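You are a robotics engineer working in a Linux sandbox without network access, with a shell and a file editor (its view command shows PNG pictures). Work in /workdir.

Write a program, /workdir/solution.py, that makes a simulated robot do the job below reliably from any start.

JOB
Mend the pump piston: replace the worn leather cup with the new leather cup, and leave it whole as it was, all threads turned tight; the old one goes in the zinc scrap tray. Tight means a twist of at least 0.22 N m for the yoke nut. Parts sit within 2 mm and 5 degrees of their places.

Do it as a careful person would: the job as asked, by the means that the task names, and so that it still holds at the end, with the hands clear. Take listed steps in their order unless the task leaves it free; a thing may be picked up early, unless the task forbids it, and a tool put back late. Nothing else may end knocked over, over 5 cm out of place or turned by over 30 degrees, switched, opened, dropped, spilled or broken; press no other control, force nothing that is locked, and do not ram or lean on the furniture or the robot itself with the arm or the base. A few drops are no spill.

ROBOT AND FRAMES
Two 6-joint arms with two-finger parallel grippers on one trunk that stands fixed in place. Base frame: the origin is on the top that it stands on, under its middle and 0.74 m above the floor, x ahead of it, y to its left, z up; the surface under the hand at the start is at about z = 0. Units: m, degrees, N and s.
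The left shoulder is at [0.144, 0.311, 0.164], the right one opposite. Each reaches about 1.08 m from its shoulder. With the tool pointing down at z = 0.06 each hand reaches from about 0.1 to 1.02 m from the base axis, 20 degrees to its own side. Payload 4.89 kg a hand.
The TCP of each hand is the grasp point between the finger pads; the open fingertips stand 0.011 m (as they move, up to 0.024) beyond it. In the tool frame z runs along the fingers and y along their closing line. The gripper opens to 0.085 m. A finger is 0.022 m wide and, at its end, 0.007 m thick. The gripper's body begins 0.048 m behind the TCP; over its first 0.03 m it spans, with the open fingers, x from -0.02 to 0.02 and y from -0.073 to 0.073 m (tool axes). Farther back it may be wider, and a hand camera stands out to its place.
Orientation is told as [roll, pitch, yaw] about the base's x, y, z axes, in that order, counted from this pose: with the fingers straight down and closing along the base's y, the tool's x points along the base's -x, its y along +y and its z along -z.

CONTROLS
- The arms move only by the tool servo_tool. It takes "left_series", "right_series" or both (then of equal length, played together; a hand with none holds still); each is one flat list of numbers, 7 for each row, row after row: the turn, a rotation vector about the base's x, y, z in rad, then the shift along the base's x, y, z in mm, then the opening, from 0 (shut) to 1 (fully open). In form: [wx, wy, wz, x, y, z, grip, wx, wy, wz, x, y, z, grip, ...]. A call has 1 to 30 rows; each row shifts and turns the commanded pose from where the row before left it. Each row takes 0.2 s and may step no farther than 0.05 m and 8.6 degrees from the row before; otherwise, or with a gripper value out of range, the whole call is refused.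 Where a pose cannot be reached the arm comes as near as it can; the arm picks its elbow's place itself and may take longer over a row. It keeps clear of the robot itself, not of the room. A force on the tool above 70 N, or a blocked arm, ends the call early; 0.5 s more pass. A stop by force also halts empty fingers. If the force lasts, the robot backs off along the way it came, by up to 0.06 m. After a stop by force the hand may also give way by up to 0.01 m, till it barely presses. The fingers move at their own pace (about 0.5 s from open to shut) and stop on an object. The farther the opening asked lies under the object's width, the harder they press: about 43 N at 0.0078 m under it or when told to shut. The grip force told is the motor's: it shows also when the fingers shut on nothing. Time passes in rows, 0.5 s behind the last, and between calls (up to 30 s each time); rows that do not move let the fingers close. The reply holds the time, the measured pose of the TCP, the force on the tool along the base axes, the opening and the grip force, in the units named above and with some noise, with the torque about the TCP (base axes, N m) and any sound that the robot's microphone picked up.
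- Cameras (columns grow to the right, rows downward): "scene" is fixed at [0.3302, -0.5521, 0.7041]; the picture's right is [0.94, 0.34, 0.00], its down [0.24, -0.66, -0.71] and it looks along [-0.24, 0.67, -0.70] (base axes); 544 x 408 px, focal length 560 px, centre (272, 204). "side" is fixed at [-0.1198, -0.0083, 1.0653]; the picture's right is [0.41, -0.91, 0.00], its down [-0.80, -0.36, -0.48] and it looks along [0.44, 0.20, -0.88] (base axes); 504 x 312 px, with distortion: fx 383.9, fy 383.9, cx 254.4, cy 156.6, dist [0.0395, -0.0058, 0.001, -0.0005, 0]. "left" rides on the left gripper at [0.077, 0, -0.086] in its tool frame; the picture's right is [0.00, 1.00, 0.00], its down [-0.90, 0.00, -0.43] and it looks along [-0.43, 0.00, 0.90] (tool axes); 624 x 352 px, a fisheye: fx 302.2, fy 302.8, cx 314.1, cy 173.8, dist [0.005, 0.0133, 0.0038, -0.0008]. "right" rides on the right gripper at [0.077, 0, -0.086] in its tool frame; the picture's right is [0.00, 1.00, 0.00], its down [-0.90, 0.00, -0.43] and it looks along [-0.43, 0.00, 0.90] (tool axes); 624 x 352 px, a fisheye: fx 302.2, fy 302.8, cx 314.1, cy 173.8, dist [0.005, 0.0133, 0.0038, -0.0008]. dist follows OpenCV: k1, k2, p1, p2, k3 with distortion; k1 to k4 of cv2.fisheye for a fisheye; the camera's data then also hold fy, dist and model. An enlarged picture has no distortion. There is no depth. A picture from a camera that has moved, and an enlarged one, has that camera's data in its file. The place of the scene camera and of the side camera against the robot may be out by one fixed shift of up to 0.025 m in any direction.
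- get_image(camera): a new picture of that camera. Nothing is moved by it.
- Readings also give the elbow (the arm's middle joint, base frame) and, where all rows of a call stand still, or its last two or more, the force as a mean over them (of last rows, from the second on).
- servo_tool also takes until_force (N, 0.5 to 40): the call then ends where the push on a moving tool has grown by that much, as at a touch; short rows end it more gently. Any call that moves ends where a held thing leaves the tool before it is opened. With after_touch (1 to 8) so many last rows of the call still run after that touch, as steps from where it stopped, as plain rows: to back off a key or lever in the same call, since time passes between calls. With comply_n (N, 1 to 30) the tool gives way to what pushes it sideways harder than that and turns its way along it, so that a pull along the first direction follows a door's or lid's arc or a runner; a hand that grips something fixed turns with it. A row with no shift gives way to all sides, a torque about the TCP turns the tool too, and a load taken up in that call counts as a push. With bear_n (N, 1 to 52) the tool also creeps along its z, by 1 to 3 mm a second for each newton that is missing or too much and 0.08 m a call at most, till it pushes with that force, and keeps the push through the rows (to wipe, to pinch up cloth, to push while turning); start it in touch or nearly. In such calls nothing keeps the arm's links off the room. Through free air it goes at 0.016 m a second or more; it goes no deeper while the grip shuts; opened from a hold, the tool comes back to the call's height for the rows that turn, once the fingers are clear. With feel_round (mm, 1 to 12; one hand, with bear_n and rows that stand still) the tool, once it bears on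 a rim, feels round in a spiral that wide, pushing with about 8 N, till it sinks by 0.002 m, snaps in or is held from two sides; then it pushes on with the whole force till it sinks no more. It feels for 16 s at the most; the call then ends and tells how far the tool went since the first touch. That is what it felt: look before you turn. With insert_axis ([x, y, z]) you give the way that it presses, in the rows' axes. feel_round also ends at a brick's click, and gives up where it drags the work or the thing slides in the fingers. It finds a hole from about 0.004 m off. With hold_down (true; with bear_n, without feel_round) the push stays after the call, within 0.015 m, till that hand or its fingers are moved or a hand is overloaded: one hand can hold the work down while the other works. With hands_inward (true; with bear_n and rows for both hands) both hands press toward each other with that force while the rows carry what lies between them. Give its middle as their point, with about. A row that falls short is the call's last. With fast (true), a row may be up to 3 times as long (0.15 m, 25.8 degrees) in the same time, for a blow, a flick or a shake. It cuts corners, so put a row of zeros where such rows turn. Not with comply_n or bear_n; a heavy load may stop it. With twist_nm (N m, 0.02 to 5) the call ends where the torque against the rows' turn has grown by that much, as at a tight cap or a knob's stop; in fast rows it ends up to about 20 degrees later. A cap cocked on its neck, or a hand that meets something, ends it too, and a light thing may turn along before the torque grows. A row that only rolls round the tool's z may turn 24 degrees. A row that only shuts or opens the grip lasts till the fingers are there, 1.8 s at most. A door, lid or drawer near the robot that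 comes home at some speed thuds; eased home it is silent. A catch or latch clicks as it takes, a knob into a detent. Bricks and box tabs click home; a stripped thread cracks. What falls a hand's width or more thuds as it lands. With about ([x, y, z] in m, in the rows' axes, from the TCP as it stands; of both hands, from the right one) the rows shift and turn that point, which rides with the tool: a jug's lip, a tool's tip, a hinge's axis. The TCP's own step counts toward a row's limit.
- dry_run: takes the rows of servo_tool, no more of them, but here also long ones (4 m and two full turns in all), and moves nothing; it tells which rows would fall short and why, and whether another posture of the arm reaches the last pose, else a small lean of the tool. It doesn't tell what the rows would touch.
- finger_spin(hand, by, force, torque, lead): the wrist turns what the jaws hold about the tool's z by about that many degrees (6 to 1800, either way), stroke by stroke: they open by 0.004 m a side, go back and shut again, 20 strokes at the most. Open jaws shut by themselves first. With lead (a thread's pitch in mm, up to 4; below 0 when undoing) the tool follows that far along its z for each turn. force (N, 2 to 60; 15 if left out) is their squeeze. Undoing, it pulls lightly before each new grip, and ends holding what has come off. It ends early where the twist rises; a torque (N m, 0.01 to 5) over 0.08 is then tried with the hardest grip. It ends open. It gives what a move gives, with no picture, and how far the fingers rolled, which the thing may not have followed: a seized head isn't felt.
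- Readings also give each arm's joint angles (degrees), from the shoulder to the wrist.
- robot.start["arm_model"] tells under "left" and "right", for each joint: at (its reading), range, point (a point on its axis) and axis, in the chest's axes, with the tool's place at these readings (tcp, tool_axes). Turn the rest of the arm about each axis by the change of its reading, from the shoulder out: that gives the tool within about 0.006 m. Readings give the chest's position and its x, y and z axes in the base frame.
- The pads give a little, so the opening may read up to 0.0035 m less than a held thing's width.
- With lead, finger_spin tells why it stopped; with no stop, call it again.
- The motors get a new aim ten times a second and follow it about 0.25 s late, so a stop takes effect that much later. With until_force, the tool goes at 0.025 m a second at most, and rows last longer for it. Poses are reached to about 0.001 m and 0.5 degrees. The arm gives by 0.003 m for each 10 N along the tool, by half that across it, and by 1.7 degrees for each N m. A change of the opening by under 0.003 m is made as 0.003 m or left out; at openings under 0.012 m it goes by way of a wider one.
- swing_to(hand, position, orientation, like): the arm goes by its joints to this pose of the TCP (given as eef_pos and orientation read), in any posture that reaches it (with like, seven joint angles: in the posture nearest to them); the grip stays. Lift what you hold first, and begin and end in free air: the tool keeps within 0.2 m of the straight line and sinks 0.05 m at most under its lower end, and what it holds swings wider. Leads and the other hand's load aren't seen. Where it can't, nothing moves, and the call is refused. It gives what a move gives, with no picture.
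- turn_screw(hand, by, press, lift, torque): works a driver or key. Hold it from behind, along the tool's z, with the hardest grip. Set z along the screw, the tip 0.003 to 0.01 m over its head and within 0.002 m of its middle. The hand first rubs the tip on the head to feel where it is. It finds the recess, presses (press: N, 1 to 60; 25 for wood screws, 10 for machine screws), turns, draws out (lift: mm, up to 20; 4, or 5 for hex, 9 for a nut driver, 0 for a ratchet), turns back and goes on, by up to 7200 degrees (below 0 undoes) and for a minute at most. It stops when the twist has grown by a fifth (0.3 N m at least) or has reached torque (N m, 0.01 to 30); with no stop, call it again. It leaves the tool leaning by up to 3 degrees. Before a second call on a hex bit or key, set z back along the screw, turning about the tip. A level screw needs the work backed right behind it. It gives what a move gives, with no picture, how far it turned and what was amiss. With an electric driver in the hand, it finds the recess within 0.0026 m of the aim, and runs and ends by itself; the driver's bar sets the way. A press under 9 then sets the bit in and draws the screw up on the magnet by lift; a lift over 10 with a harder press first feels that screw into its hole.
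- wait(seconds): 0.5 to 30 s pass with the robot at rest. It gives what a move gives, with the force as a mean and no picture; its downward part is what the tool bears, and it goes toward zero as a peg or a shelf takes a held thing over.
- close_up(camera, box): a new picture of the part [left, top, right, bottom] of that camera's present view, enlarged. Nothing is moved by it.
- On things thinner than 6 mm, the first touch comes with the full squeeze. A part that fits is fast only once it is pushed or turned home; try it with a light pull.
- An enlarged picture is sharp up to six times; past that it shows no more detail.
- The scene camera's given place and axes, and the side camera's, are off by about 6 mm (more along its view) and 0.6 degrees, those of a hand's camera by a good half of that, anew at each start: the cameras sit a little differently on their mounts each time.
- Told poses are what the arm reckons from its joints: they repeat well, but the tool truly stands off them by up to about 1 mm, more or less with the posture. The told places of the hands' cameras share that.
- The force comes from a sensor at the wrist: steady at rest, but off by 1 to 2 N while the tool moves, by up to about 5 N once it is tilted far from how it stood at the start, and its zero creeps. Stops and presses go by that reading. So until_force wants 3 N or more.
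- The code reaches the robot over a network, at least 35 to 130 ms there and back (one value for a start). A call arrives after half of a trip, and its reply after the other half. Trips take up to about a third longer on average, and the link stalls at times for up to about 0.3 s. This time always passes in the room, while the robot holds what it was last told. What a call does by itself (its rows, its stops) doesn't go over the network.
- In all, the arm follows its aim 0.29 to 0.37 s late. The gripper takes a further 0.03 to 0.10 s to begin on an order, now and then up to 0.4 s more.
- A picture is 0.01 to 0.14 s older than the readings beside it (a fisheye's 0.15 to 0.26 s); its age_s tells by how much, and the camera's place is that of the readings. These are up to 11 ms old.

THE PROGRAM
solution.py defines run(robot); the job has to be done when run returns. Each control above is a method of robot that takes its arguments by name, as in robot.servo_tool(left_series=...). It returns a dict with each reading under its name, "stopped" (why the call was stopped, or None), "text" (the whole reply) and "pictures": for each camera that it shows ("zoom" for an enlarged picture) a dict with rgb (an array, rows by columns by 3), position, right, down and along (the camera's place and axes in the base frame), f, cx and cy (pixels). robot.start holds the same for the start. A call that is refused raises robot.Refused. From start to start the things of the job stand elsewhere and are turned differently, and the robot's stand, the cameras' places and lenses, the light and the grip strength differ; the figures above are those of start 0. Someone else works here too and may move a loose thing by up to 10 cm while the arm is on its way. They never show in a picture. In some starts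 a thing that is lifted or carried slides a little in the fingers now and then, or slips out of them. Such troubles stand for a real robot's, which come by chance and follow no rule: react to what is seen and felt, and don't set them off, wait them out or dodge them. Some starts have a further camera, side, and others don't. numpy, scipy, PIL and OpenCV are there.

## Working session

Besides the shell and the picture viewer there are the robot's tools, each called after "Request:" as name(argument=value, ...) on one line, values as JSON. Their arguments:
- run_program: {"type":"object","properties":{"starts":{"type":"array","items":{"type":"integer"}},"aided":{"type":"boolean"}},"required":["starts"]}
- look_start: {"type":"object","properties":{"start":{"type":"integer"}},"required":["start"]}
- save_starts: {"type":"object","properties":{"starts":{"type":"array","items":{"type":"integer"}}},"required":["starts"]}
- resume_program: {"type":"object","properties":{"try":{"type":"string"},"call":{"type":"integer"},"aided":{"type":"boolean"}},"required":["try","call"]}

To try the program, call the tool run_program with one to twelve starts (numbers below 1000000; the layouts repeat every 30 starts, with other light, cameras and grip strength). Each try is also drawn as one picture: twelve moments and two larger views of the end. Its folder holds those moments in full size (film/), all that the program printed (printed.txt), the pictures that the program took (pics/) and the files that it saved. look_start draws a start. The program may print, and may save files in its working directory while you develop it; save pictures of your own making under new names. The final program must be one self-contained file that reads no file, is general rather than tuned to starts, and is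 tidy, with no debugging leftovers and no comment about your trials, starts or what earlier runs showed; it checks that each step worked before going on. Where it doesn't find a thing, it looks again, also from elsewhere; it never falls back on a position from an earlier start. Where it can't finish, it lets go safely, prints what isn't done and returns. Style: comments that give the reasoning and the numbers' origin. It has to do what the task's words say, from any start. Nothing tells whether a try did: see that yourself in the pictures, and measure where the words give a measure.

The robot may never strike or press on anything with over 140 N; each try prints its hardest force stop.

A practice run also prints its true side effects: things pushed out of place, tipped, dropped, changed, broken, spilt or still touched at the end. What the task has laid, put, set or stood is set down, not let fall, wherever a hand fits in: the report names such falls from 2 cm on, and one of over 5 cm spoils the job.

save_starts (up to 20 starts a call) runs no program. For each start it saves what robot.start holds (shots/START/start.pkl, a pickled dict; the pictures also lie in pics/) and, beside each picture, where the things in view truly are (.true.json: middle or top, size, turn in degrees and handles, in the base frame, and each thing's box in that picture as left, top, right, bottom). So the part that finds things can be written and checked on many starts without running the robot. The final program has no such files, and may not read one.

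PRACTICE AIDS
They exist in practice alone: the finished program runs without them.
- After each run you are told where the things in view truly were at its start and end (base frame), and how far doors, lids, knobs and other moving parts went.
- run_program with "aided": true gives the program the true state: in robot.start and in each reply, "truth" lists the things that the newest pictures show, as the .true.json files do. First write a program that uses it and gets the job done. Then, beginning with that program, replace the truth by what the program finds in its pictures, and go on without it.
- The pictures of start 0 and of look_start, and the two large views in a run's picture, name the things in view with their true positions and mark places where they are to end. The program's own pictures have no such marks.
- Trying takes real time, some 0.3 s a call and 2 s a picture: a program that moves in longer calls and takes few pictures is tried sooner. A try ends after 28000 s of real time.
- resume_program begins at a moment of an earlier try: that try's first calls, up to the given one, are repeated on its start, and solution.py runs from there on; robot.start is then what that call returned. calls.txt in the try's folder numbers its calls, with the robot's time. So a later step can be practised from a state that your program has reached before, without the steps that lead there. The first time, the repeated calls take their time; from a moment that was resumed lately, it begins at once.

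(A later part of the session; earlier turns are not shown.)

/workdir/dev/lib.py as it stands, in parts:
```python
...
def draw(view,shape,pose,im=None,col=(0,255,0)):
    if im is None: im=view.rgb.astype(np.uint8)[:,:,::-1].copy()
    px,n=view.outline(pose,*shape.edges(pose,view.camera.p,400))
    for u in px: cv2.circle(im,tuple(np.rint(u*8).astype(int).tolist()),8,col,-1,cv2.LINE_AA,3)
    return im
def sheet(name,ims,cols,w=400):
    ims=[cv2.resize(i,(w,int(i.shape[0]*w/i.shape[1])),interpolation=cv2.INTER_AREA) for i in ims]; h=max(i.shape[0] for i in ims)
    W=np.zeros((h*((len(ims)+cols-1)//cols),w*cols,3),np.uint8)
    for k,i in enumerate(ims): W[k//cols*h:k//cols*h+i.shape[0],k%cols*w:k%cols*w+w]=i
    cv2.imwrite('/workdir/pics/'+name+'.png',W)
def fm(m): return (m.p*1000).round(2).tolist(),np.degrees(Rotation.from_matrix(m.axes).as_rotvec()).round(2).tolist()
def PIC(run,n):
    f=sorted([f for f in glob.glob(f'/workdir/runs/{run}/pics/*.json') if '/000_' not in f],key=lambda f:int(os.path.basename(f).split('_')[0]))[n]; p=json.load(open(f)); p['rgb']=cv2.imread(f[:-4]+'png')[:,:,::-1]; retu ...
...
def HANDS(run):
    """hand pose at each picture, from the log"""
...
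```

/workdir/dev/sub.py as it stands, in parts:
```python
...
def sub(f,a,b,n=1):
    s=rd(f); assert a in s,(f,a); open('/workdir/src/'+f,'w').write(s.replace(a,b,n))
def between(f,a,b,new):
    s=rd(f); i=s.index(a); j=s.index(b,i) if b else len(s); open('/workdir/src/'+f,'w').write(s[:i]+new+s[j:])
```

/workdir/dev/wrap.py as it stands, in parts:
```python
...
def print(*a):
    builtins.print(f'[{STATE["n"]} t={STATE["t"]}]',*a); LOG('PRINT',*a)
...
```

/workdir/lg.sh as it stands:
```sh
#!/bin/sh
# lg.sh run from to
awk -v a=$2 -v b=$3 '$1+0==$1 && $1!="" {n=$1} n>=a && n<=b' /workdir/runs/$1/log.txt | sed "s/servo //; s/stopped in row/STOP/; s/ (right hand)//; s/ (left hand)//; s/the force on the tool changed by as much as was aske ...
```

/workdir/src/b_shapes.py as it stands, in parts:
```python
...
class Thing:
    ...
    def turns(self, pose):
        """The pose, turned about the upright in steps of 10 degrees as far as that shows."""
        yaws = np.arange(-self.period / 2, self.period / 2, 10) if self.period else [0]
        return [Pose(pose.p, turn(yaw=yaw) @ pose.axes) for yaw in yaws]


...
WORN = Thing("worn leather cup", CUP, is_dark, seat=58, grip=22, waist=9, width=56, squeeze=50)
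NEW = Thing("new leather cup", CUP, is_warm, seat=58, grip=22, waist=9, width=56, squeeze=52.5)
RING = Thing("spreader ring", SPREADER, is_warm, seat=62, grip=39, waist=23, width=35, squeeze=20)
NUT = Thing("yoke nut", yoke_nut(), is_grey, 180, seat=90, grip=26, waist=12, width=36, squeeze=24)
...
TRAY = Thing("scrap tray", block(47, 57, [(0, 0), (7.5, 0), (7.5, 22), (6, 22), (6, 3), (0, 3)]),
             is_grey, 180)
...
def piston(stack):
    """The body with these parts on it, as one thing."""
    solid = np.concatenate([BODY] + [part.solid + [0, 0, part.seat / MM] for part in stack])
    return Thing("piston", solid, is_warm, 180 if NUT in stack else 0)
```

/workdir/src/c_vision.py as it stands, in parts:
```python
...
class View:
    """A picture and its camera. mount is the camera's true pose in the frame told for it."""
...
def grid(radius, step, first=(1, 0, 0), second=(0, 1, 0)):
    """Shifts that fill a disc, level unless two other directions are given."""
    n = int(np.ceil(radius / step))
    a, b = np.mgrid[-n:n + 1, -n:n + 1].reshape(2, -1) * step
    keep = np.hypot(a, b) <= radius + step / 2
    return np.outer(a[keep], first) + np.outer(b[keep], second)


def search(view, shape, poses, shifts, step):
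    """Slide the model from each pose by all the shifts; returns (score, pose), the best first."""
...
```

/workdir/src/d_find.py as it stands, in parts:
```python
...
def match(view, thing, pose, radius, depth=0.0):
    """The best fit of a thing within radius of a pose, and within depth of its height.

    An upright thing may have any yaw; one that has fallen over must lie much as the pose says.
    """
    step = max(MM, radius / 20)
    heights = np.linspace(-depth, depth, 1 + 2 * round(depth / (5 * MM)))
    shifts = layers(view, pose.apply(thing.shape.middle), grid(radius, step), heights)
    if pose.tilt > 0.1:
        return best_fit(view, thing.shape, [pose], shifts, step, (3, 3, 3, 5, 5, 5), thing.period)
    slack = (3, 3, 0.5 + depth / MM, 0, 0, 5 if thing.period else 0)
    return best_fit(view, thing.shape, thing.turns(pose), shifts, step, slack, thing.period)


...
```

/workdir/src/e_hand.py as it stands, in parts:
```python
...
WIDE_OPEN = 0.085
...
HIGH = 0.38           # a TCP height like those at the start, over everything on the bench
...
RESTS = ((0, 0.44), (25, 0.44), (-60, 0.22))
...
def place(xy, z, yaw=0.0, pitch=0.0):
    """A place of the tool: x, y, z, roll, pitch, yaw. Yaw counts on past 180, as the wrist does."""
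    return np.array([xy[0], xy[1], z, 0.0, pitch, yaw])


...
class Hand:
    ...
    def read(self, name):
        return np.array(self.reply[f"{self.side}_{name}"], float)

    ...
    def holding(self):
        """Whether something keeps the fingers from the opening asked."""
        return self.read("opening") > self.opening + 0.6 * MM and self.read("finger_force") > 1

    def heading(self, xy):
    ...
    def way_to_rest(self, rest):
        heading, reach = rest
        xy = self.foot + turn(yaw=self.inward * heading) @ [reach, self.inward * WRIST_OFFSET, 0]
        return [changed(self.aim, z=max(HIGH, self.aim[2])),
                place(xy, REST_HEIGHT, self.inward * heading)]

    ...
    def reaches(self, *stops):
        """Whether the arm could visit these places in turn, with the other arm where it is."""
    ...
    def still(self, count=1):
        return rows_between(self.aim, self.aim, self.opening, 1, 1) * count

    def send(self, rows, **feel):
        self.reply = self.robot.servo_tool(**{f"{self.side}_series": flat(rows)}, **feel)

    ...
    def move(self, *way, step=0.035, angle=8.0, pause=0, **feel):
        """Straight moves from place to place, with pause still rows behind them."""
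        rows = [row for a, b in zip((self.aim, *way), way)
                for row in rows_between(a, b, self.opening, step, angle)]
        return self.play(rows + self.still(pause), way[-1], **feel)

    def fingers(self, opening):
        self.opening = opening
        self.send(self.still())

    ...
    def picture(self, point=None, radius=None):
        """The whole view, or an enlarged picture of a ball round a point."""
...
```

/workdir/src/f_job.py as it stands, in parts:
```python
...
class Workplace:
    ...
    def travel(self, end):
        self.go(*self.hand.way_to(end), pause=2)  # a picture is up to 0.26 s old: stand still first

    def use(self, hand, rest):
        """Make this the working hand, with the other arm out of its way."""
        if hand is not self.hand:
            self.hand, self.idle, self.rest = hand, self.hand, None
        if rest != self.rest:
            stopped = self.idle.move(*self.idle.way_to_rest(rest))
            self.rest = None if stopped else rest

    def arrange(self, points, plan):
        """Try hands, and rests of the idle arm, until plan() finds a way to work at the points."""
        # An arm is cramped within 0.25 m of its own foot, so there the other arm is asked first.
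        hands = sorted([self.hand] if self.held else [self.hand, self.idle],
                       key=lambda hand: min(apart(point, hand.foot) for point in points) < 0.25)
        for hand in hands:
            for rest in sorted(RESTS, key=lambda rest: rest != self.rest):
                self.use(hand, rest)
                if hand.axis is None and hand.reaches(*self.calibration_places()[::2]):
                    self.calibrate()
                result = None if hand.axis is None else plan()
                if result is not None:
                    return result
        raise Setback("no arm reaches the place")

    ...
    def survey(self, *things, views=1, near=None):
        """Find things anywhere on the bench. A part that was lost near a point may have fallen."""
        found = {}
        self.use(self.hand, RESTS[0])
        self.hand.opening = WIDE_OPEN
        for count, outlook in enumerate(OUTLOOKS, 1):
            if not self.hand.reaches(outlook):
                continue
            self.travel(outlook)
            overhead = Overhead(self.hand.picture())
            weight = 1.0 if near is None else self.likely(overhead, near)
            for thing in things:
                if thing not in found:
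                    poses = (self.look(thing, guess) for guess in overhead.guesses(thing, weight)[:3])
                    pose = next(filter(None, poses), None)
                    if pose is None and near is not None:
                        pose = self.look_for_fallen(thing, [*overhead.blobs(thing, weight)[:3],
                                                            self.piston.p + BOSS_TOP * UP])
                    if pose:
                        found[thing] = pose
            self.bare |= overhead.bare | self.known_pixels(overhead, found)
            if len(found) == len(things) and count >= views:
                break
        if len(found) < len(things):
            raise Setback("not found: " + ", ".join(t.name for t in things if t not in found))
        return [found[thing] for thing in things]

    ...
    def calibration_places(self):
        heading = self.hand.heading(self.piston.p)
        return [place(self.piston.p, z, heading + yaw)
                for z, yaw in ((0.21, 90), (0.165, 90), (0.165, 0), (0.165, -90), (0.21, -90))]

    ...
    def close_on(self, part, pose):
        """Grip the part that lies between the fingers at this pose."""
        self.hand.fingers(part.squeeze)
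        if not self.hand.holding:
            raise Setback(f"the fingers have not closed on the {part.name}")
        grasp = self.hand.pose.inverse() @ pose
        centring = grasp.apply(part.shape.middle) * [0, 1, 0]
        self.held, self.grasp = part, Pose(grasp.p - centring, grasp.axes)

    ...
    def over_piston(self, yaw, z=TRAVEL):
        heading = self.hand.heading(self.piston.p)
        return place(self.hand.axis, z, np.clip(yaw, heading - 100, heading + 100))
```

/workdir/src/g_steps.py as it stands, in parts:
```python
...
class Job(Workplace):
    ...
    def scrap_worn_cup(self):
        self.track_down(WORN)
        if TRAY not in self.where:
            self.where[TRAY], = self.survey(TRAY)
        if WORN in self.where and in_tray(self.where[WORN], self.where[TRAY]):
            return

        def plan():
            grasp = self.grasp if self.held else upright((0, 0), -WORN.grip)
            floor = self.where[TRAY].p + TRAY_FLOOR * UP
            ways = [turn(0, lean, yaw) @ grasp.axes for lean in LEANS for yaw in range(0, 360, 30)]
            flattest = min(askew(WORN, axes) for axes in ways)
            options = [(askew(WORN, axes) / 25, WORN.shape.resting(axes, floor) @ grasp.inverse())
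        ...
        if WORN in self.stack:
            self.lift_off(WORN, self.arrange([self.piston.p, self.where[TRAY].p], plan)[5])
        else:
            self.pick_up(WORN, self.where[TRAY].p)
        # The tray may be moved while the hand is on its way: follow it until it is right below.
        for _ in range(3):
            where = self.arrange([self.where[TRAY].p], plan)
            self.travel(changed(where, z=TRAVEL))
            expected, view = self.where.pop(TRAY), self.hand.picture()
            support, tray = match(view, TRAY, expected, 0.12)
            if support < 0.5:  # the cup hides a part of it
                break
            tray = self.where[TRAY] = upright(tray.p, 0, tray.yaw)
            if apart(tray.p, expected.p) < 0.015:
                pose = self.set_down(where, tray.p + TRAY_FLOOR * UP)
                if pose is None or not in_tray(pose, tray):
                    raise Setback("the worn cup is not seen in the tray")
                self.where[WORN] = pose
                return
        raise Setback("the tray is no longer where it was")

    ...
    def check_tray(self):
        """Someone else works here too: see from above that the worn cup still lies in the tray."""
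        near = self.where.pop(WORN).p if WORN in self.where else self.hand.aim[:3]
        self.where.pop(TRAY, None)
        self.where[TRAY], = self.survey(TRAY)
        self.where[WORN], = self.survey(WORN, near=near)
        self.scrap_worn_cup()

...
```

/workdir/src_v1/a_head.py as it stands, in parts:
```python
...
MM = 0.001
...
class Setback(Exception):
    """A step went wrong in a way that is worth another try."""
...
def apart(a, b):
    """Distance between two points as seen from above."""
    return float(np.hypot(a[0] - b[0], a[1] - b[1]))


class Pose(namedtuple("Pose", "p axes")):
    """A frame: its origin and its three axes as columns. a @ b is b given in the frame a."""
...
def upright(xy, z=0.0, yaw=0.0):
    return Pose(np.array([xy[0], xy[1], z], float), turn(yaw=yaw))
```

```bash
cd /workdir && ./lg.sh 018_start11 108 180 170 | grep -v "dry.*every row"
```

```text
108 r t=195.5 6 [-0.1,0.0,-15.0] g20 u4 -> [200.9,224.9,40.2] [-0.1,0.4,149.6] F [-0.5,0.4,0.1] T 0.0 34.7 35.6 STOP 5: force
109 r t=196.6 1 [0.0,0.0,0.0] g48  -> [200.9,224.9,40.2] [-0.1,0.4,149.6] F [-0.5,0.1,-0.1] T 0.0 48.5 0.0
110 r t=198.3 5 [0.0,0.0,60.0] g48  -> [200.8,224.5,100.4] [-0.1,0.4,149.6] F [-0.4,0.0,-0.8] T -0.01 48.5 0.2
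111 P15  right [247,105,387,245]
      TRUE spreader ring [0.2,0.225,0.014] -90.0 0 [0.0,0.028]
    best_fit 0.84 [200.5,225.2,0.3] [0.0,0.0,149.2] tilt 0 n1
    has_colour spreader ring True [ 1.15 -0.53]
#### STEP g after call 111
## scrap_worn_cup
## track_down worn cup
    choose (12,[204.0,-197.0,26.0,0.0,0.0,150.0],np.float64(0.87))
## lift_off worn cup 
113 r t=202.6 11 [-0.8,-175.0,64.8] g76  -> [199.8,49.4,164.9] [0.3,0.0,150.1] F [-0.1,0.4,-0.1] T -0.01 76.6 0.0
## on_piston worn cup
114 P16  right [242,98,389,245]
    best_fit 0.85 [200.1,49.6,58.7] [0.0,-0.1,0.0] tilt 0 n1
115 r t=204.1 2 [0.1,0.1,-54.3] g76  -> [199.9,49.7,110.1] [0.0,-0.1,150.1] F [0.0,0.3,0.4] T -0.01 76.6 0.0
116 r t=206.0 1 [0.0,0.0,-29.9] g76 u6 -> [200.0,49.8,81.0] [0.0,-0.1,150.1] F [-0.3,-0.1,0.6] T 0.0 76.6 0.1
117 r t=207.7 1 [0.0,0.0,0.0] g50  -> [200.2,49.7,81.6] [0.0,-0.1,150.1] F [-0.7,-0.5,3.6] T -0.01 53.1 9.4
118 r t=210.5 2 [0.0,0.0,53.3] g50 u40 -> [199.7,49.4,134.1] [0.0,-0.1,150.1] F [-0.5,-0.1,-0.2] T -0.02 56.4 22.6
    choose (12,[204.0,-197.0,27.0,0.0,0.0,150.0],np.float64(0.77))
120 r t=214.2 12 [3.8,-246.5,31.0] g50  -> [203.6,-196.9,165.1] [0.0,-0.1,150.1] F [-0.3,0.1,-0.2] T -0.01 56.4 22.8
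121 P17 get_image right 
      TRUE worn cup [0.204,-0.197,0.151] -90.0 0 [0.142,0.159]
    best_fit 0.47 [207.4,-203.4,0.8] [0.0,0.0,-3.3] tilt 0 n18
PRINT Setback: the tray is no longer where it was.
## back_off
122 r t=216.0 1 [0.0,0.0,0.0] g50 u25 -> [203.6,-196.9,165.1] [-0.1,-0.1,150.0] F [-0.1,0.1,-0.2] T -0.02 56.4 22.8
## put_aside
    choose (720,[200.0,-125.0,23.0,0.0,0.0,150.0],np.float64(0.0))
## set_down  
124 r t=219.5 9 [-3.6,71.6,-97.0] g50  -> [199.8,-125.0,68.4] [-0.1,-0.1,150.1] F [-0.6,-0.1,-0.4] T 0.0 56.4 22.6
125 P18  right [214,144,423,352]
      TRUE worn cup [0.2,-0.125,0.054] -90.0 0 [0.045,0.062]
    best_fit 0.79 [199.7,-125.0,45.4] [-0.2,0.1,149.8] tilt 0 n13
    look_in_hand (True,'[0.1,0.1,-23.0] [-0.1,0.2,-0.3]')
126 r t=222.1 2 [0.2,-0.0,-38.1] g50 u5 -> [200.8,-125.0,44.1] [-0.1,-0.1,150.1] F [0.2,-0.1,0.5] T -0.01 56.1 22.9 STOP 2: force
PRINT Setback: something is in the way of the worn cup.
## back_off
127 r t=227.6 4 [0.0,0.0,120.9] g50 u25 -> [200.1,-125.3,165.5] [-0.1,-0.1,150.1] F [0.2,0.6,0.3] T -0.01 56.1 22.5
## put_aside
    choose (720,[325.0,-75.0,23.0,0.0,0.0,150.0],np.float64(0.0))
## set_down  
129 r t=231.0 10 [124.6,49.9,-97.0] g50  -> [324.8,-75.1,68.4] [-0.1,-0.1,150.1] F [0.1,1.0,0.2] T -0.02 56.1 22.5
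130 P19  right [215,144,423,352]
      TRUE worn cup [0.325,-0.075,0.055] -89.0 2 [0.046,0.065]
    best_fit 0.76 [324.7,-75.7,46.4] [1.6,1.0,149.3] tilt 2 n13
    look_in_hand (True,'[-0.3,0.6,-22.0] [1.7,1.1,-0.8]')
131 r t=233.9 2 [0.1,-0.1,-39.1] g50 u5 -> [325.2,-75.7,29.6] [-1.5,-1.2,150.0] F [0.2,0.5,0.6] T 0.01 56.1 22.2
132 r t=235.5 6 [-0.0,0.1,-15.1] g50 u4 -> [325.6,-75.7,22.0] [-1.5,-1.2,150.1] F [-0.2,-0.2,0.6] T 0.0 56.1 22.9 STOP 5: force
133 r t=236.6 1 [0.0,0.0,0.0] g69  -> [325.6,-75.7,21.9] [-1.5,-1.2,150.1] F [-0.2,-0.1,0.5] T 0.0 68.6 0.1
134 r t=238.3 5 [0.0,0.0,60.0] g69  -> [324.9,-75.2,82.2] [-1.5,-1.2,150.0] F [0.1,0.5,-0.2] T -0.02 68.6 0.1
135 P20  right [242,99,401,259]
      TRUE worn cup [0.326,-0.075,0.009] -89.0 0 [0.0,0.017]
    best_fit 0.91 [325.6,-75.6,0.3] [0.0,0.0,149.3] tilt 0 n1
    has_colour worn cup True [ 0.03 -1.33]
## scrap_worn_cup
## track_down worn cup
## survey scrap tray
137 r t=245.5 30 [-24.3,119.9,298.0] g85  -> [299.8,44.7,380.3] [-0.3,19.2,6.9] F [0.4,-0.4,-0.9] T -0.04 84.8 0.2
138 r t=247.0 4 [-1.2,5.7,0.0] g85  -> [298.9,50.3,379.7] [0.1,20.2,-0.2] F [-0.1,-0.3,-1.2] T -0.04 84.8 0.0
139 P21 get_image right 
140 P22  right [113,63,220,170]
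    best_fit 0.79 [202.2,-201.1,-1.5] [0.0,0.0,0.1] tilt 0 n18
## pick_up worn cup 
    choose (18,[326.0,-76.0,22.0,0.0,0.0,9.0],np.float64(0.0))
142 r t=263.0 16 [25.8,-125.6,-292.9] g72  -> [324.1,-75.7,87.6] [-0.1,-0.1,9.4] F [-0.2,0.3,0.6] T 0.02 71.9 0.1
143 P23  right [241,103,394,257]
    best_fit 0.90 [325.6,-75.7,0.4] [0.0,0.0,149.3] tilt 0 n1
    has_colour worn cup True [ 0.06 -1.29]
144 r t=267.2 4 [0.4,-0.1,-65.1] g72 u6 -> [324.7,-75.5,22.3] [-0.1,-0.1,9.4] F [-0.3,0.6,-0.1] T 0.0 71.9 0.1
145 P24  right [206,129,429,352]
    best_fit 0.86 [325.7,-75.5,-0.1] [0.0,0.0,149.3] tilt 0 n1
    has_colour worn cup True [ 0.05 -1.36]
146 r t=269.0 3 [0.3,0.1,-0.1] g72 u4 -> [324.7,-75.4,22.4] [-0.1,-0.1,9.4] F [-0.4,0.2,0.0] T 0.0 71.9 0.0
147 r t=270.7 1 [0.0,0.0,0.0] g50  -> [325.8,-75.7,23.0] [-0.1,-0.1,8.9] F [0.2,0.9,3.4] T 0.01 52.8 9.8
148 r t=272.9 2 [0.0,0.0,40.0] g50 u20 -> [325.1,-76.0,62.1] [0.0,-0.1,8.9] F [-0.4,0.2,-0.3] T -0.03 52.8 9.6
    choose (12,[202.0,-201.0,27.0,0.0,0.0,-30.0],np.float64(0.77))
150 r t=276.8 12 [-123.2,-125.5,102.9] g50  -> [202.3,-200.6,164.4] [-0.2,0.1,-30.2] F [0.1,0.9,-0.3] T -0.02 52.8 9.6
151 P25 get_image right 
      TRUE worn cup [0.202,-0.201,0.15] -129.0 0 [0.141,0.159]
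    best_fit 0.55 [202.7,-199.4,-0.4] [0.0,0.0,3.6] tilt 0 n18
## set_down  
152 r t=279.3 5 [-0.0,-0.1,-92.8] g50  -> [202.5,-201.5,72.4] [-0.2,0.1,-30.2] F [-0.3,0.3,-0.6] T -0.02 52.8 9.3
153 P26  right [214,144,423,352]
      TRUE worn cup [0.203,-0.201,0.058] -129.0 0 [0.049,0.067]
    best_fit 0.75 [202.7,-201.6,49.2] [-0.1,0.2,-30.0] tilt 0 n13
    look_in_hand (True,'[0.2,0.1,-23.2] [0.1,0.1,0.2]')
154 r t=282.1 2 [0.1,1.9,-38.0] g50 u5 -> [202.7,-199.3,34.3] [-0.2,0.1,-30.2] F [-0.1,1.0,-0.4] T -0.01 52.8 9.4
155 r t=283.8 6 [-0.1,-0.0,-15.0] g50 u4 -> [202.8,-199.3,26.5] [-0.2,0.1,-30.2] F [0.1,0.5,0.1] T -0.01 52.8 9.2 STOP 5: force
156 r t=284.9 1 [0.0,0.0,0.0] g66  -> [202.8,-199.3,26.5] [-0.2,0.1,-30.2] F [0.3,0.4,0.2] T -0.02 66.0 0.1
157 r t=286.6 5 [0.0,0.0,60.0] g66  -> [202.3,-199.5,86.8] [0.2,-0.1,-30.0] F [0.3,1.0,-0.6] T -0.03 66.0 0.0
158 P27  right [239,104,397,261]
      TRUE worn cup [0.203,-0.199,0.013] -130.0 0 [0.004,0.021]
    best_fit 0.90 [202.9,-199.3,4.4] [0.0,0.0,-30.0] tilt 0 n1
    has_colour worn cup True [ 0.11 -1.16]
#### STEP g after call 158
## put_on new cup
## track_down new cup
## fetch new cup
## pick_up new cup 
    choose (18,[334.0,43.0,22.0,0.0,0.0,-40.0],np.float64(0.0))
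160 r t=291.7 16 [131.6,242.8,0.4] g72  -> [333.9,44.6,87.6] [0.1,-0.2,-39.7] F [0.2,-0.1,0.3] T -0.02 71.9 0.0
161 P28  right [239,102,393,256]
    best_fit 0.92 [331.0,39.0,0.6] [0.0,0.0,0.0] tilt 0 n1
    has_colour new cup True [ 0.8  -0.26]
162 r t=295.8 4 [-3.2,-4.7,-65.1] g72 u6 -> [330.6,39.6,21.9] [0.1,-0.2,-39.7] F [-0.3,0.6,0.5] T 0.0 71.9 0.0
163 P29  right [206,128,430,352]
      TRUE new cup [0.281,-0.037,0.009] 18.0 0 [0.0,0.017]
    best_fit 0.13 [325.2,27.4,1.2] [0.0,0.0,0.0] tilt 0 n1
PRINT Setback: the new cup is no longer where it was.
## back_off
164 r t=302.6 5 [0.0,0.0,143.0] g72 u25 -> [330.3,39.5,164.9] [0.1,-0.2,-39.7] F [-0.1,0.6,-0.1] T -0.05 71.9 0.1
## put_on new cup
## track_down new cup
165 r t=305.1 8 [-130.7,10.5,0.0] g85  -> [199.9,49.8,165.1] [0.1,0.1,-39.7] F [-0.3,0.2,-0.1] T -0.03 84.8 0.0
## on_piston new cup
166 P30  right [244,98,391,245]
    best_fit 0.27 [199.6,49.7,56.9] [1.0,-0.6,0.0] tilt 1 n1
## survey new cup
168 r t=309.9 18 [100.0,0.2,215.0] g85  -> [299.8,49.6,380.0] [0.1,20.3,0.1] F [0.5,0.0,-0.5] T -0.03 84.8 0.0
169 P31 get_image right 
170 P32  right [220,123,300,203]
    best_fit 0.88 [280.7,-37.3,2.7] [0.0,0.0,0.0] tilt 0 n1
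    has_colour new cup True [ 0.72 -0.25]
## fetch new cup
## pick_up new cup 
    choose (18,[281.0,-37.0,25.0,0.0,0.0,0.0],np.float64(0.0))
172 r t=315.4 15 [-19.2,-87.2,-290.3] g72  -> [280.7,-38.2,89.2] [0.0,0.0,0.1] F [0.1,0.7,0.2] T -0.01 71.9 0.1
173 P33  right [242,102,397,256]
    best_fit 0.91 [280.9,-37.5,0.4] [0.0,0.0,0.0] tilt 0 n1
    has_colour new cup True [ 0.81 -0.33]
174 r t=319.7 4 [0.2,0.1,-67.6] g72 u6 -> [280.9,-37.4,21.6] [0.0,0.0,0.1] F [0.3,0.8,0.2] T -0.02 71.9 0.1
175 P34  right [206,127,431,352]
    best_fit 0.88 [281.2,-37.1,0.1] [0.0,0.0,0.0] tilt 0 n1
    has_colour new cup True [ 0.84 -0.38]
176 r t=321.5 3 [0.3,0.3,0.1] g72 u4 -> [280.9,-37.4,21.7] [0.0,0.0,0.1] F [0.0,0.5,0.2] T -0.03 71.9 0.0
177 r t=323.2 1 [0.0,0.0,0.0] g52  -> [280.9,-37.5,22.6] [0.1,0.0,0.1] F [-1.3,0.2,4.9] T -0.04 51.5 27.7
PRINT Setback: the fingers have not closed on the new cup.
## back_off
178 r t=323.8 5 [0.0,0.0,143.1] g52 u25 -> [281.0,-37.4,25.3] [0.1,0.0,0.1] F [0.3,1.0,0.1] T -0.03 54.8 4.6 STOP 1: the held thing left the tool; the commanded pose is n
PRINT Setback: the hand was stopped on its way.
## back_off
179 r t=324.9 1 [0.0,0.0,0.0] g68  -> [280.9,-37.5,25.4] [0.1,0.0,0.1] F [0.4,0.8,0.0] T -0.02 68.0 0.1
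180 r t=331.2 4 [0.0,0.0,139.7] g68 u25 -> [280.3,-37.8,165.0] [0.1,0.0,0.1] F [0.0,0.3,0.0] T -0.04 68.0 0.1
## put_on new cup
## track_down new cup
```

```bash
cd /workdir && ./lg.sh 018_start0 128 150 170 | grep -v "dry.*every row"; ./lg.sh 018_start0 230 258 200 
```

```text
128 r t=208.2 2 [0.1,0.1,-54.9] g76  -> [199.2,149.6,109.5] [0.0,0.0,149.9] F [0.6,0.5,0.6] T 0.01 76.0 0.0
129 r t=210.1 1 [0.2,0.1,-29.9] g76 u6 -> [199.6,149.7,80.5] [0.0,0.0,149.9] F [0.3,0.2,0.3] T 0.0 76.0 0.0
130 r t=211.8 1 [0.0,0.0,0.0] g50  -> [199.6,149.8,80.7] [-0.1,0.0,149.9] F [0.3,0.3,0.4] T 0.01 56.0 26.6
131 r t=214.6 2 [0.0,0.0,53.8] g50 u40 -> [199.4,149.6,134.0] [-0.1,0.0,149.9] F [0.9,0.0,-0.1] T 0.0 56.0 27.1
    choose (12,[201.0,-99.0,27.0,0.0,0.0,150.0],np.float64(0.8))
133 r t=218.4 12 [1.4,-248.5,31.0] g50  -> [200.9,-98.8,165.2] [0.0,0.0,149.9] F [0.2,0.7,0.0] T 0.01 56.0 27.1
134 P17 get_image right 
      TRUE worn cup [0.201,-0.099,0.151] -89.0 0 [0.142,0.159]
    best_fit 0.48 [207.3,-105.0,-0.1] [0.0,0.0,-2.3] tilt 0 n18
PRINT Setback: the tray is no longer where it was.
## back_off
135 r t=220.2 1 [0.0,0.0,0.0] g50 u25 -> [200.9,-98.8,165.2] [-0.1,0.0,149.9] F [-0.1,0.5,0.2] T 0.01 56.0 27.7
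## put_aside
136 dry right right hand would fall short: row 2,3 (row 2: the arm would meet the other arm; short by 0.089 m and 0.0 degrees; no clear posture reaches the last po
137 dry right right hand would fall short: row 2,3 (row 2: the arm would meet the other arm; short by 0.091 m and 8.0 degrees; no clear posture reaches the last po
138 dry right right hand would fall short: row 2,3 (row 2: the arm would meet the other arm; short by 0.095 m and 8.0 degrees; no clear posture reaches the last po
139 dry right right hand would fall short: row 2,3 (row 2: the arm would meet the other arm; short by 0.091 m and 14.0 degrees; no clear posture reaches the last p
140 dry right right hand would fall short: row 2,3 (row 2: the arm would meet the other arm; short by 0.108 m and 18.0 degrees; no clear posture reaches the last p
141 dry right right hand would fall short: row 2,3 (row 2: the arm would meet the other arm; short by 0.084 m and 20.0 degrees; no clear posture reaches the last p
142 dry right right hand would fall short: row 2,3 (row 2: the arm would meet the other arm; short by 0.098 m and 33.0 degrees; no clear posture reaches the last p
143 dry right right hand would fall short: row 3,4 (row 3: the arm would meet the other arm; short by 0.108 m and 45.0 degrees; no clear posture reaches the last p
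144 dry right right hand would fall short: row 3,4 (row 3: the arm would meet the other arm; short by 0.107 m and 53.0 degrees; no clear posture reaches the last p
    choose (720,[200.0,-25.0,23.0,0.0,0.0,150.0],np.float64(0.0))
## set_down  
146 r t=224.6 9 [-1.2,73.9,-97.4] g50  -> [199.9,-25.7,67.5] [-0.1,0.0,149.9] F [0.5,0.5,0.4] T 0.01 56.0 27.1
147 P18  right [220,134,424,338]
      TRUE worn cup [0.2,-0.026,0.053] -89.0 0 [0.045,0.062]
    best_fit 0.78 [200.3,-25.8,44.5] [0.1,0.1,149.1] tilt 0 n13
    look_in_hand (True,'[-0.4,-0.1,-23.0] [0.2,0.1,-0.8]')
148 r t=227.1 2 [-0.4,0.2,-37.6] g50 u5 -> [200.1,-25.4,43.7] [0.0,-0.1,149.9] F [0.2,0.2,0.3] T 0.01 56.0 27.1 STOP 2: force
PRINT Setback: something is in the way of the worn cup.
## back_off
149 r t=232.7 4 [0.0,0.0,121.3] g50 u25 -> [199.7,-25.6,165.2] [0.0,0.0,149.9] F [0.1,0.5,-0.1] T 0.0 56.0 27.0
## put_aside
150 dry right right hand would fall short: row 2,3 (row 2: the arm would meet the other arm; short by 0.089 m and 0.0 degrees; no clear posture reaches the last po
230 r t=336.6 2 [0.0,0.0,40.0] g52 u20 -> [80.1,117.6,61.9] [0.0,0.1,-0.3] F [0.1,0.7,-0.1] T 0.0 54.4 6.7
## line_up 
231 r t=339.3 10 [119.6,32.3,86.0] g52  -> [200.0,150.0,147.7] [0.0,0.1,-0.3] F [0.5,0.1,-0.1] T 0.0 54.4 6.3
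232 P32  right [221,136,423,338]
      TRUE new cup [0.2,0.15,0.134] 179.0 0 [0.125,0.142]
    best_fit 0.81 [201.1,149.9,123.6] [0.2,-0.7,-1.4] tilt 1 n13
    look_in_hand (True,'[1.1,-0.1,-24.0] [0.2,-0.8,-1.1]')
233 r t=341.4 1 [-0.8,0.2,-17.9] g52 u6 -> [199.0,149.9,129.7] [-0.2,0.6,-0.3] F [0.8,0.0,-0.2] T 0.01 54.4 5.8
234 r t=342.8 1 [0.0,0.1,-16.9] g52 u6 -> [199.0,150.9,112.8] [-0.3,1.0,0.3] F [0.1,0.3,0.1] T 0.03 54.4 6.5
235 r t=345.6 11 [0.0,-0.1,-32.4] g52 u7 -> [198.8,150.6,82.0] [-0.2,0.6,-0.3] F [0.5,-0.2,0.7] T 0.03 56.4 12.0
236 r t=346.8 1 [0.0,0.0,0.0] g69  -> [198.8,150.6,81.9] [-0.2,0.6,-0.3] F [0.4,-0.3,0.5] T 0.03 69.2 0.1
237 r t=348.2 4 [0.0,0.0,30.0] g69  -> [198.4,150.2,111.5] [-0.2,0.6,-0.3] F [0.5,0.1,-0.2] T 0.0 69.2 0.2
## on_piston new cup
238 P33  right [226,117,416,307]
      TRUE new cup [0.2,0.15,0.067] 179.0 0 [0.058,0.075]
    best_fit 0.77 [199.2,150.2,57.7] [0.1,0.0,0.2] tilt 0 n1
#### STEP g after call 238
## put_on spreader ring
## track_down spreader ring
## fetch spreader ring
## pick_up spreader ring 
239 dry right right hand would fall short: row 2,3 (row 2: the arm would meet the other arm; short by 0.158 m and 5.0 degrees; another posture of the arm reaches t
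240 dry right right hand would fall short: row 2,3 (row 2: the arm would meet the other arm; short by 0.173 m and 8.0 degrees; another posture of the arm reaches t
241 dry right every row is in reach
    choose (18,[251.0,401.0,39.0,0.0,0.0,29.0],np.float64(0.0))
242 r t=353.3 14 [51.7,250.2,-7.1] g51  -> [250.5,400.5,104.5] [-0.2,-0.1,28.9] F [0.4,0.5,0.0] T 0.0 51.2 0.1
243 P34  right [252,95,386,229]
    best_fit 0.86 [250.4,400.2,0.3] [0.0,0.0,148.6] tilt 0 n1
    has_colour spreader ring True [ 1.46 -0.47]
244 r t=357.5 4 [-0.1,-0.4,-65.1] g51 u6 -> [250.8,400.5,39.3] [-0.2,-0.1,28.9] F [0.4,0.3,0.0] T 0.01 51.2 0.0
245 P35  right [225,124,418,316]
      TRUE spreader ring [0.2,0.444,0.014] -95.0 0 [0.0,0.028]
    best_fit 0.10 [246.5,414.3,2.6] [0.0,0.0,148.6] tilt 0 n1
PRINT Setback: the spreader ring is no longer where it was.
## back_off
246 r t=363.7 4 [0.0,0.0,125.9] g51 u25 -> [251.0,400.2,165.0] [-0.2,-0.1,28.9] F [0.3,-0.1,-0.1] T 0.01 51.2 0.1
## put_on spreader ring
## track_down spreader ring
## survey spreader ring
247 dry right right hand would fall short: row 1,2 (row 1: the arm would meet the other arm; short by 0.093 m and 0.0 degrees; another posture of the arm reaches t
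248 dry right right hand would fall short: row 1,2 (row 1: the arm would meet the other arm; short by 0.093 m and 0.0 degrees; another posture of the arm reaches t
249 dry right right hand would fall short: row 1,2 (row 1: the arm would meet the other arm; short by 0.093 m and 0.0 degrees; another posture of the arm reaches t
250 dry right right hand would fall short: row 1,2 (row 1: the arm would meet the other arm; short by 0.093 m and 0.0 degrees; another posture of the arm reaches t
251 dry right right hand would fall short: row 1,2,3 (row 1: the arm would meet the other arm; short by 0.093 m and 0.0 degrees; another posture of the arm reache
PRINT Setback: not found: spreader ring.
## back_off
252 r t=365.4 1 [0.0,0.0,0.0] g85 u25 -> [250.9,400.5,165.0] [-0.1,0.4,28.9] F [0.5,-0.2,-0.2] T 0.01 85.2 0.0
## put_on spreader ring
## track_down spreader ring
## survey spreader ring
253 dry right right hand would fall short: row 1,2 (row 1: the arm would meet the other arm; short by 0.093 m and 0.0 degrees; another posture of the arm reaches t
254 dry right right hand would fall short: row 1,2 (row 1: the arm would meet the other arm; short by 0.093 m and 0.0 degrees; another posture of the arm reaches t
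255 dry right right hand would fall short: row 1,2 (row 1: the arm would meet the other arm; short by 0.093 m and 0.0 degrees; another posture of the arm reaches t
256 dry right right hand would fall short: row 1,2 (row 1: the arm would meet the other arm; short by 0.093 m and 0.0 degrees; another posture of the arm reaches t
257 dry right right hand would fall short: row 1,2,3 (row 1: the arm would meet the other arm; short by 0.093 m and 0.0 degrees; another posture of the arm reache
PRINT Setback: not found: spreader ring.
## back_off
258 r t=366.8 1 [0.0,0.0,0.0] g85 u25 -> [250.9,400.4,165.0] [-0.1,0.4,28.9] F [0.6,0.1,0.1] T 0.01 85.2 0.1
## put_on spreader ring
## track_down spreader ring
## survey spreader ring
```

```bash
cd /workdir && grep -h " g52 .*->" runs/01[78]*/log.txt | grep "1 \[0.0, 0.0, 0.0\]\|40.0\] g52" | sed 's/.*t=//' | cut -c1-170; cat > dev/t8.py <<'E'
exec(open('/workdir/dev/lib.py').read())
ims=[]
for r,k in (('018_start11',17),('018_start11',25),('018_start0',17),('018_start3',17)):
    ims.append(PIC(r,k)['rgb'][:,:,::-1].copy())
sheet('m1',ims,2,624)
E
python dev/t8.py
```

```text
282.4 1 [0.0, 0.0, 0.0] g52  -> [93.6, 49.9, 21.4] [-0.3, -0.1, -139.8] F [-0.4, 0.8, 0.3] T 0.02 54.7 5.0
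249.6 1 [0.0, 0.0, 0.0] g52  -> [196.2, 350.7, 22.7] [0.1, 0.2, 140.2] F [0.1, 0.3, 1.7] T -0.01 54.3 6.0
334.4 1 [0.0, 0.0, 0.0] g52  -> [80.0, 118.2, 22.7] [0.0, 0.1, -0.3] F [-0.1, -0.1, 1.7] T 0.02 54.8 7.1
336.6 2 [0.0, 0.0, 40.0] g52 {'until_force': 20} -> [80.1, 117.6, 61.9] [0.0, 0.1, -0.3] F [0.1, 0.7, -0.1] T 0.0 54.4 6.7
323.2 1 [0.0, 0.0, 0.0] g52  -> [280.9, -37.5, 22.6] [0.1, 0.0, 0.1] F [-1.3, 0.2, 4.9] T -0.04 51.5 27.7
350.3 1 [0.0, 0.0, 0.0] g52  -> [282.8, -36.7, 22.2] [-0.4, -0.2, -0.1] F [-0.4, 0.4, 2.8] T -0.01 54.5 5.8
352.6 2 [0.0, 0.0, 40.0] g52 {'until_force': 20} -> [282.5, -37.2, 61.4] [-0.4, -0.2, -0.1] F [-0.4, 0.4, -0.1] T -0.03 54.5 5.2
237.9 1 [0.0, 0.0, 0.0] g52  -> [68.2, 129.6, 22.8] [-0.2, 0.1, -159.7] F [-0.4, 0.8, 3.5] T 0.0 54.3 5.0
240.3 2 [0.0, 0.0, 40.0] g52 {'until_force': 20} -> [68.3, 130.3, 61.7] [-0.2, 0.1, -159.7] F [-0.2, -0.3, -1.2] T -0.01 54.3 5.3
243.9 1 [0.0, 0.0, 0.0] g52  -> [321.2, 193.5, 21.4] [0.1, -0.2, 119.7] F [0.6, 0.9, 0.0] T 0.0 54.5 3.1 stopped in row 1 (right hand): the held thing left the tool; the 
246.3 2 [0.0, 0.0, 40.0] g52 {'until_force': 20} -> [321.2, 193.6, 61.8] [0.1, -0.2, 119.7] F [1.3, 0.4, -0.4] T -0.02 54.5 3.9
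232.4 1 [0.0, 0.0, 0.0] g52  -> [195.1, 298.3, 22.0] [-0.1, -0.4, 139.9] F [-0.1, 0.0, 0.1] T -0.01 54.9 4.8
234.7 2 [0.0, 0.0, 40.0] g52 {'until_force': 20} -> [194.9, 298.0, 61.7] [-0.1, -0.4, 139.9] F [-0.1, -0.4, -0.1] T -0.02 54.9 4.0
246.5 1 [0.0, 0.0, 0.0] g52  -> [206.1, 169.8, 23.1] [0.0, -0.1, 159.9] F [0.5, 0.3, 1.1] T 0.01 55.2 5.2
248.9 2 [0.0, 0.0, 40.0] g52 {'until_force': 20} -> [205.4, 169.6, 62.1] [0.0, -0.1, 159.9] F [0.1, 0.4, -0.5] T -0.01 55.2 5.0
```

View /workdir/pics/m1.png

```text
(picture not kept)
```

```bash
cd /workdir && cat > /tmp/ed.py <<'E'
exec(open('/workdir/dev/sub.py').read())
# two-stage match
sub('d_find.py','''    step = max(MM, radius / 20)
    heights =''','''    step = max(MM, thing.radius / 40)
    if radius > 20 * step:  # narrow it down first
        coarse = radius / 20
        pose = search(view, thing.shape, thing.turns(pose), grid(radius, coarse), coarse)[0][1]
        radius = 2 * coarse
    heights =''')
sub('b_shapes.py','''in steps of 10 degrees as far as that shows."""
        yaws = np.arange(-self.period / 2, self.period / 2, 10) if''','''in small steps as far as that shows."""
        step = 10 if self.radius < 0.04 else 5
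        yaws = np.arange(-self.period / 2, self.period / 2, step) if''')
sub('e_hand.py','''        """Whether something keeps the fingers from the opening asked."""
        return self.read("opening") > self.opening + 0.6 * MM and self.read("finger_force") > 1
''','''        """Whether the fingers press on something: they are never asked to shut fully."""
        return self.read("finger_force") > 1
''')
sub('f_job.py','''        self.hand.fingers(part.squeeze)
        if not self.hand.holding:
            raise Setback(f"the fingers have not closed on the {part.name}")
        grasp =''','''        self.hand.fingers(part.squeeze)
        self.hand.send(self.hand.still(3))  # leather takes a moment to settle between the pads
        if not self.hand.holding:
            raise Setback(f"the fingers have not closed on the {part.name}")
        grasp =''')
between('f_job.py','    def use(self','    def arrange','''    def come_back(self):
        """Bring a low hand over the piston, from where it can rise clear of the other arm."""
        if self.piston and self.hand.aim[2] < HIGH - 0.05:
            hub = self.over_piston(self.hand.aim[5])
            if apart(hub, self.hand.aim) > 0.02 and self.hand.reaches(hub):
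                self.travel(hub)

    def use(self, hand, rest):
        """Make this the working hand, with the other arm out of its way."""
        if hand is self.hand and rest == self.rest:
            return
        self.come_back()
        if hand is not self.hand:
            self.hand, self.idle = hand, self.hand
        stopped = self.idle.move(*self.idle.way_to_rest(rest))
        self.rest = None if stopped else rest

''')
sub('f_job.py','''        self.use(self.hand, RESTS[0])
        self.hand.opening = WIDE_OPEN
''','''        self.come_back()
        self.use(self.hand, RESTS[0])
        if not self.held:
            self.hand.opening = WIDE_OPEN
''')
sub('f_job.py','''        heading = self.hand.heading(self.piston.p)
        return place(self.hand.axis, z, np.clip(yaw, heading - 100, heading + 100))''','''        axis = self.piston.p if self.hand.axis is None else self.hand.axis
        heading = self.hand.heading(axis)
        return place(axis, z, np.clip(yaw, heading - 100, heading + 100))''')
sub('g_steps.py','''        if TRAY not in self.where:
            self.where[TRAY], = self.survey(TRAY)
        if WORN in''','''        if WORN in''')
between('g_steps.py','            expected, view = self.where.pop(TRAY)','            if apart(tray.p','''            expected = self.where[TRAY]
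            support, tray = match(self.hand.picture(), TRAY, expected, 0.12)
            if support < 0.45:  # the cup hides up to a quarter of its edges
                tray, = self.survey(TRAY)
            tray = self.where[TRAY] = upright(tray.p, 0, tray.yaw)
''')
sub('g_steps.py','''        self.where.pop(TRAY, None)
''','')
E
python /tmp/ed.py && cat > dev/t8.py <<'E'
exec(open('/workdir/dev/lib.py').read())
import zlib
_T={t.name:t for t in (WORN,NEW,RING,NUT,TRAY)}
_dec=lambda v:_T[v[1]] if v[0]=='T' else Pose(v[1],v[2]) if v[0]=='P' else [_dec(x) for x in v[1]] if v[0]=='L' else {_dec(k):_dec(x) for k,x in v[1]} if v[0]=='D' else v[1]
def STATES(run):
    fs=sorted(glob.glob(f'/workdir/runs/{run}/state_*.bin'),key=lambda f:int(f.split('_')[-1][:-4]))
    return [_dec(pickle.loads(zlib.decompress(open(f,'rb').read()))[2]) for f in fs]
E
sed -n '2,$p' dev/t8.py >> dev/lib.py; cat > dev/t8.py <<'E'
exec(open('/workdir/dev/lib.py').read())
ims=[]
for r,k in (('018_start11',17),('018_start11',25),('018_start0',17),('018_start3',17)):
    S=STATES(r)[3]; h=S['hands'][0]; v=View(PIC(r,k),h['mount']); v.told=HANDS(r)[k][0]@h['lens_in_hand']
    t=time.time(); f=match(v,TRAY,S['where'][TRAY],0.12); print(time.time()-t,f.support,fm(f.pose))
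    ims.append(draw(v,TRAY.shape,f.pose))
sheet('m1',ims,2,624)
E
python dev/t8.py; ./lg.sh 018_start6 141 165 150 | grep -v "dry.*every row"
```

```text
1.675644874572754 0.5431942343711853 ([200.24, -200.75, -0.4], [0.0, 0.0, 1.41])
1.472557544708252 0.6737802028656006 ([199.03, -198.98, -0.79], [0.0, 0.0, -0.24])
1.499058485031128 0.45776504278182983 ([201.15, -100.92, 0.03], [0.0, 0.0, -0.09])
1.3256425857543945 0.5453700423240662 ([199.66, -149.91, 0.39], [0.0, 0.0, 0.16])
141 r t=265.6 10 [-126.0,0.9,-7.1] g51  -> [175.0,0.2,103.1] [0.1,-0.1,138.9] F [-0.1,0.3,0.1] T 0.01 51.6 0.2
142 P24  right [253,93,388,227]
    best_fit 0.84 [174.9,0.1,0.6] [0.0,0.0,118.9] tilt 0 n1
    has_colour spreader ring True [ 0.98 -0.7 ]
143 r t=269.9 4 [-0.0,0.1,-64.8] g51 u6 -> [175.1,0.5,38.4] [0.1,-0.1,138.9] F [0.1,0.0,0.2] T -0.01 51.6 0.1
144 P25  right [228,121,421,314]
    best_fit 0.87 [174.7,0.3,0.1] [0.0,0.0,118.9] tilt 0 n1
    has_colour spreader ring True [ 1.1  -1.12]
145 r t=271.8 3 [-0.2,0.1,0.1] g51 u4 -> [175.1,0.5,38.4] [0.1,-0.1,138.9] F [0.2,-0.1,0.2] T 0.0 51.6 0.1
146 r t=272.9 1 [0.0,0.0,0.0] g20  -> [175.1,0.5,38.4] [0.1,-0.1,138.9] F [0.1,-0.2,0.0] T -0.01 34.4 32.9
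147 r t=274.8 2 [0.0,0.0,40.0] g20 u20 -> [175.5,0.5,70.8] [0.0,-0.1,138.9] F [0.2,0.2,-0.5] T -0.01 20.4 0.0 STOP 2: the held thing left the tool; th
PRINT Setback: the spreader ring has left the fingers.
## back_off
148 r t=279.4 3 [0.0,0.0,94.2] g20 u25 -> [174.7,0.1,164.5] [0.0,-0.1,138.9] F [0.3,0.1,-0.6] T 0.0 20.4 0.0
## put_on spreader ring
## track_down spreader ring
149 r t=282.2 8 [124.6,-0.5,0.1] g85  -> [300.1,-0.1,165.1] [0.1,-0.1,138.9] F [-0.3,-0.4,0.3] T 0.0 85.3 0.0
## on_piston spreader ring
150 P26  right [250,96,391,238]
      TRUE spreader ring [0.175,0.001,0.014] -87.0 0 [0.0,0.028]
    best_fit 0.28 [300.2,-0.3,62.2] [1.5,1.8,-0.1] tilt 2 n1
## survey spreader ring
152 r t=289.5 30 [0.0,50.1,215.0] g85  -> [300.0,49.9,380.3] [-0.1,20.1,0.3] F [0.7,-0.3,0.5] T 0.01 85.3 0.1
153 P27 get_image right 
154 P28  right [245,52,325,132]
    best_fit 0.79 [175.4,1.2,2.5] [0.0,0.0,0.0] tilt 0 n1
    has_colour spreader ring True [ 1.21 -0.43]
## fetch spreader ring
## pick_up spreader ring 
    choose (18,[175.0,1.0,39.0,0.0,0.0,40.0],np.float64(0.0))
156 r t=295.9 19 [-124.6,-48.8,-276.1] g51  -> [174.8,1.2,103.6] [0.0,0.0,40.1] F [-0.2,0.2,0.1] T 0.01 51.2 0.0
157 P29  right [252,94,387,228]
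    best_fit 0.85 [174.9,0.5,0.4] [0.0,0.0,0.0] tilt 0 n1
    has_colour spreader ring True [ 1.37 -0.67]
158 r t=300.2 4 [-0.4,-0.7,-64.9] g51 u6 -> [175.0,0.7,39.2] [0.0,0.0,40.1] F [0.2,0.4,0.5] T 0.0 51.2 0.0
159 P30  right [227,121,419,312]
    best_fit 0.91 [175.1,0.6,-0.0] [0.0,0.0,0.0] tilt 0 n1
    has_colour spreader ring True [ 1.49 -0.88]
160 r t=302.1 3 [0.2,0.0,-0.1] g51 u4 -> [175.0,0.7,39.2] [0.0,0.0,40.1] F [0.2,0.2,0.5] T 0.0 51.2 0.0
161 r t=303.3 1 [0.0,0.0,0.0] g20  -> [174.9,0.6,39.2] [0.0,0.0,40.1] F [-0.1,-0.3,0.9] T -0.01 34.8 32.7
162 r t=305.6 2 [0.0,0.0,40.0] g20 u20 -> [175.0,0.5,78.6] [0.0,0.0,40.1] F [0.0,-0.1,-1.8] T -0.01 34.8 33.2
## line_up 
163 r t=308.4 10 [124.8,-0.7,86.1] g20  -> [299.9,-0.4,165.5] [0.0,0.0,40.1] F [-0.1,0.1,-1.2] T 0.0 34.8 33.2
164 P31  right [234,128,412,306]
      TRUE spreader ring [0.3,0.0,0.14] -87.0 0 [0.126,0.154]
    best_fit 0.78 [300.0,-0.4,126.3] [0.1,-0.2,39.6] tilt 0 n13
    look_in_hand (True,'[0.0,-0.1,-39.2] [0.1,-0.2,-0.5]')
165 r t=310.6 1 [-0.0,0.3,-19.9] g20 u6 -> [299.8,-0.2,145.4] [0.0,0.0,40.1] F [-0.2,0.0,-1.0] T 0.01 34.8 32.5
```

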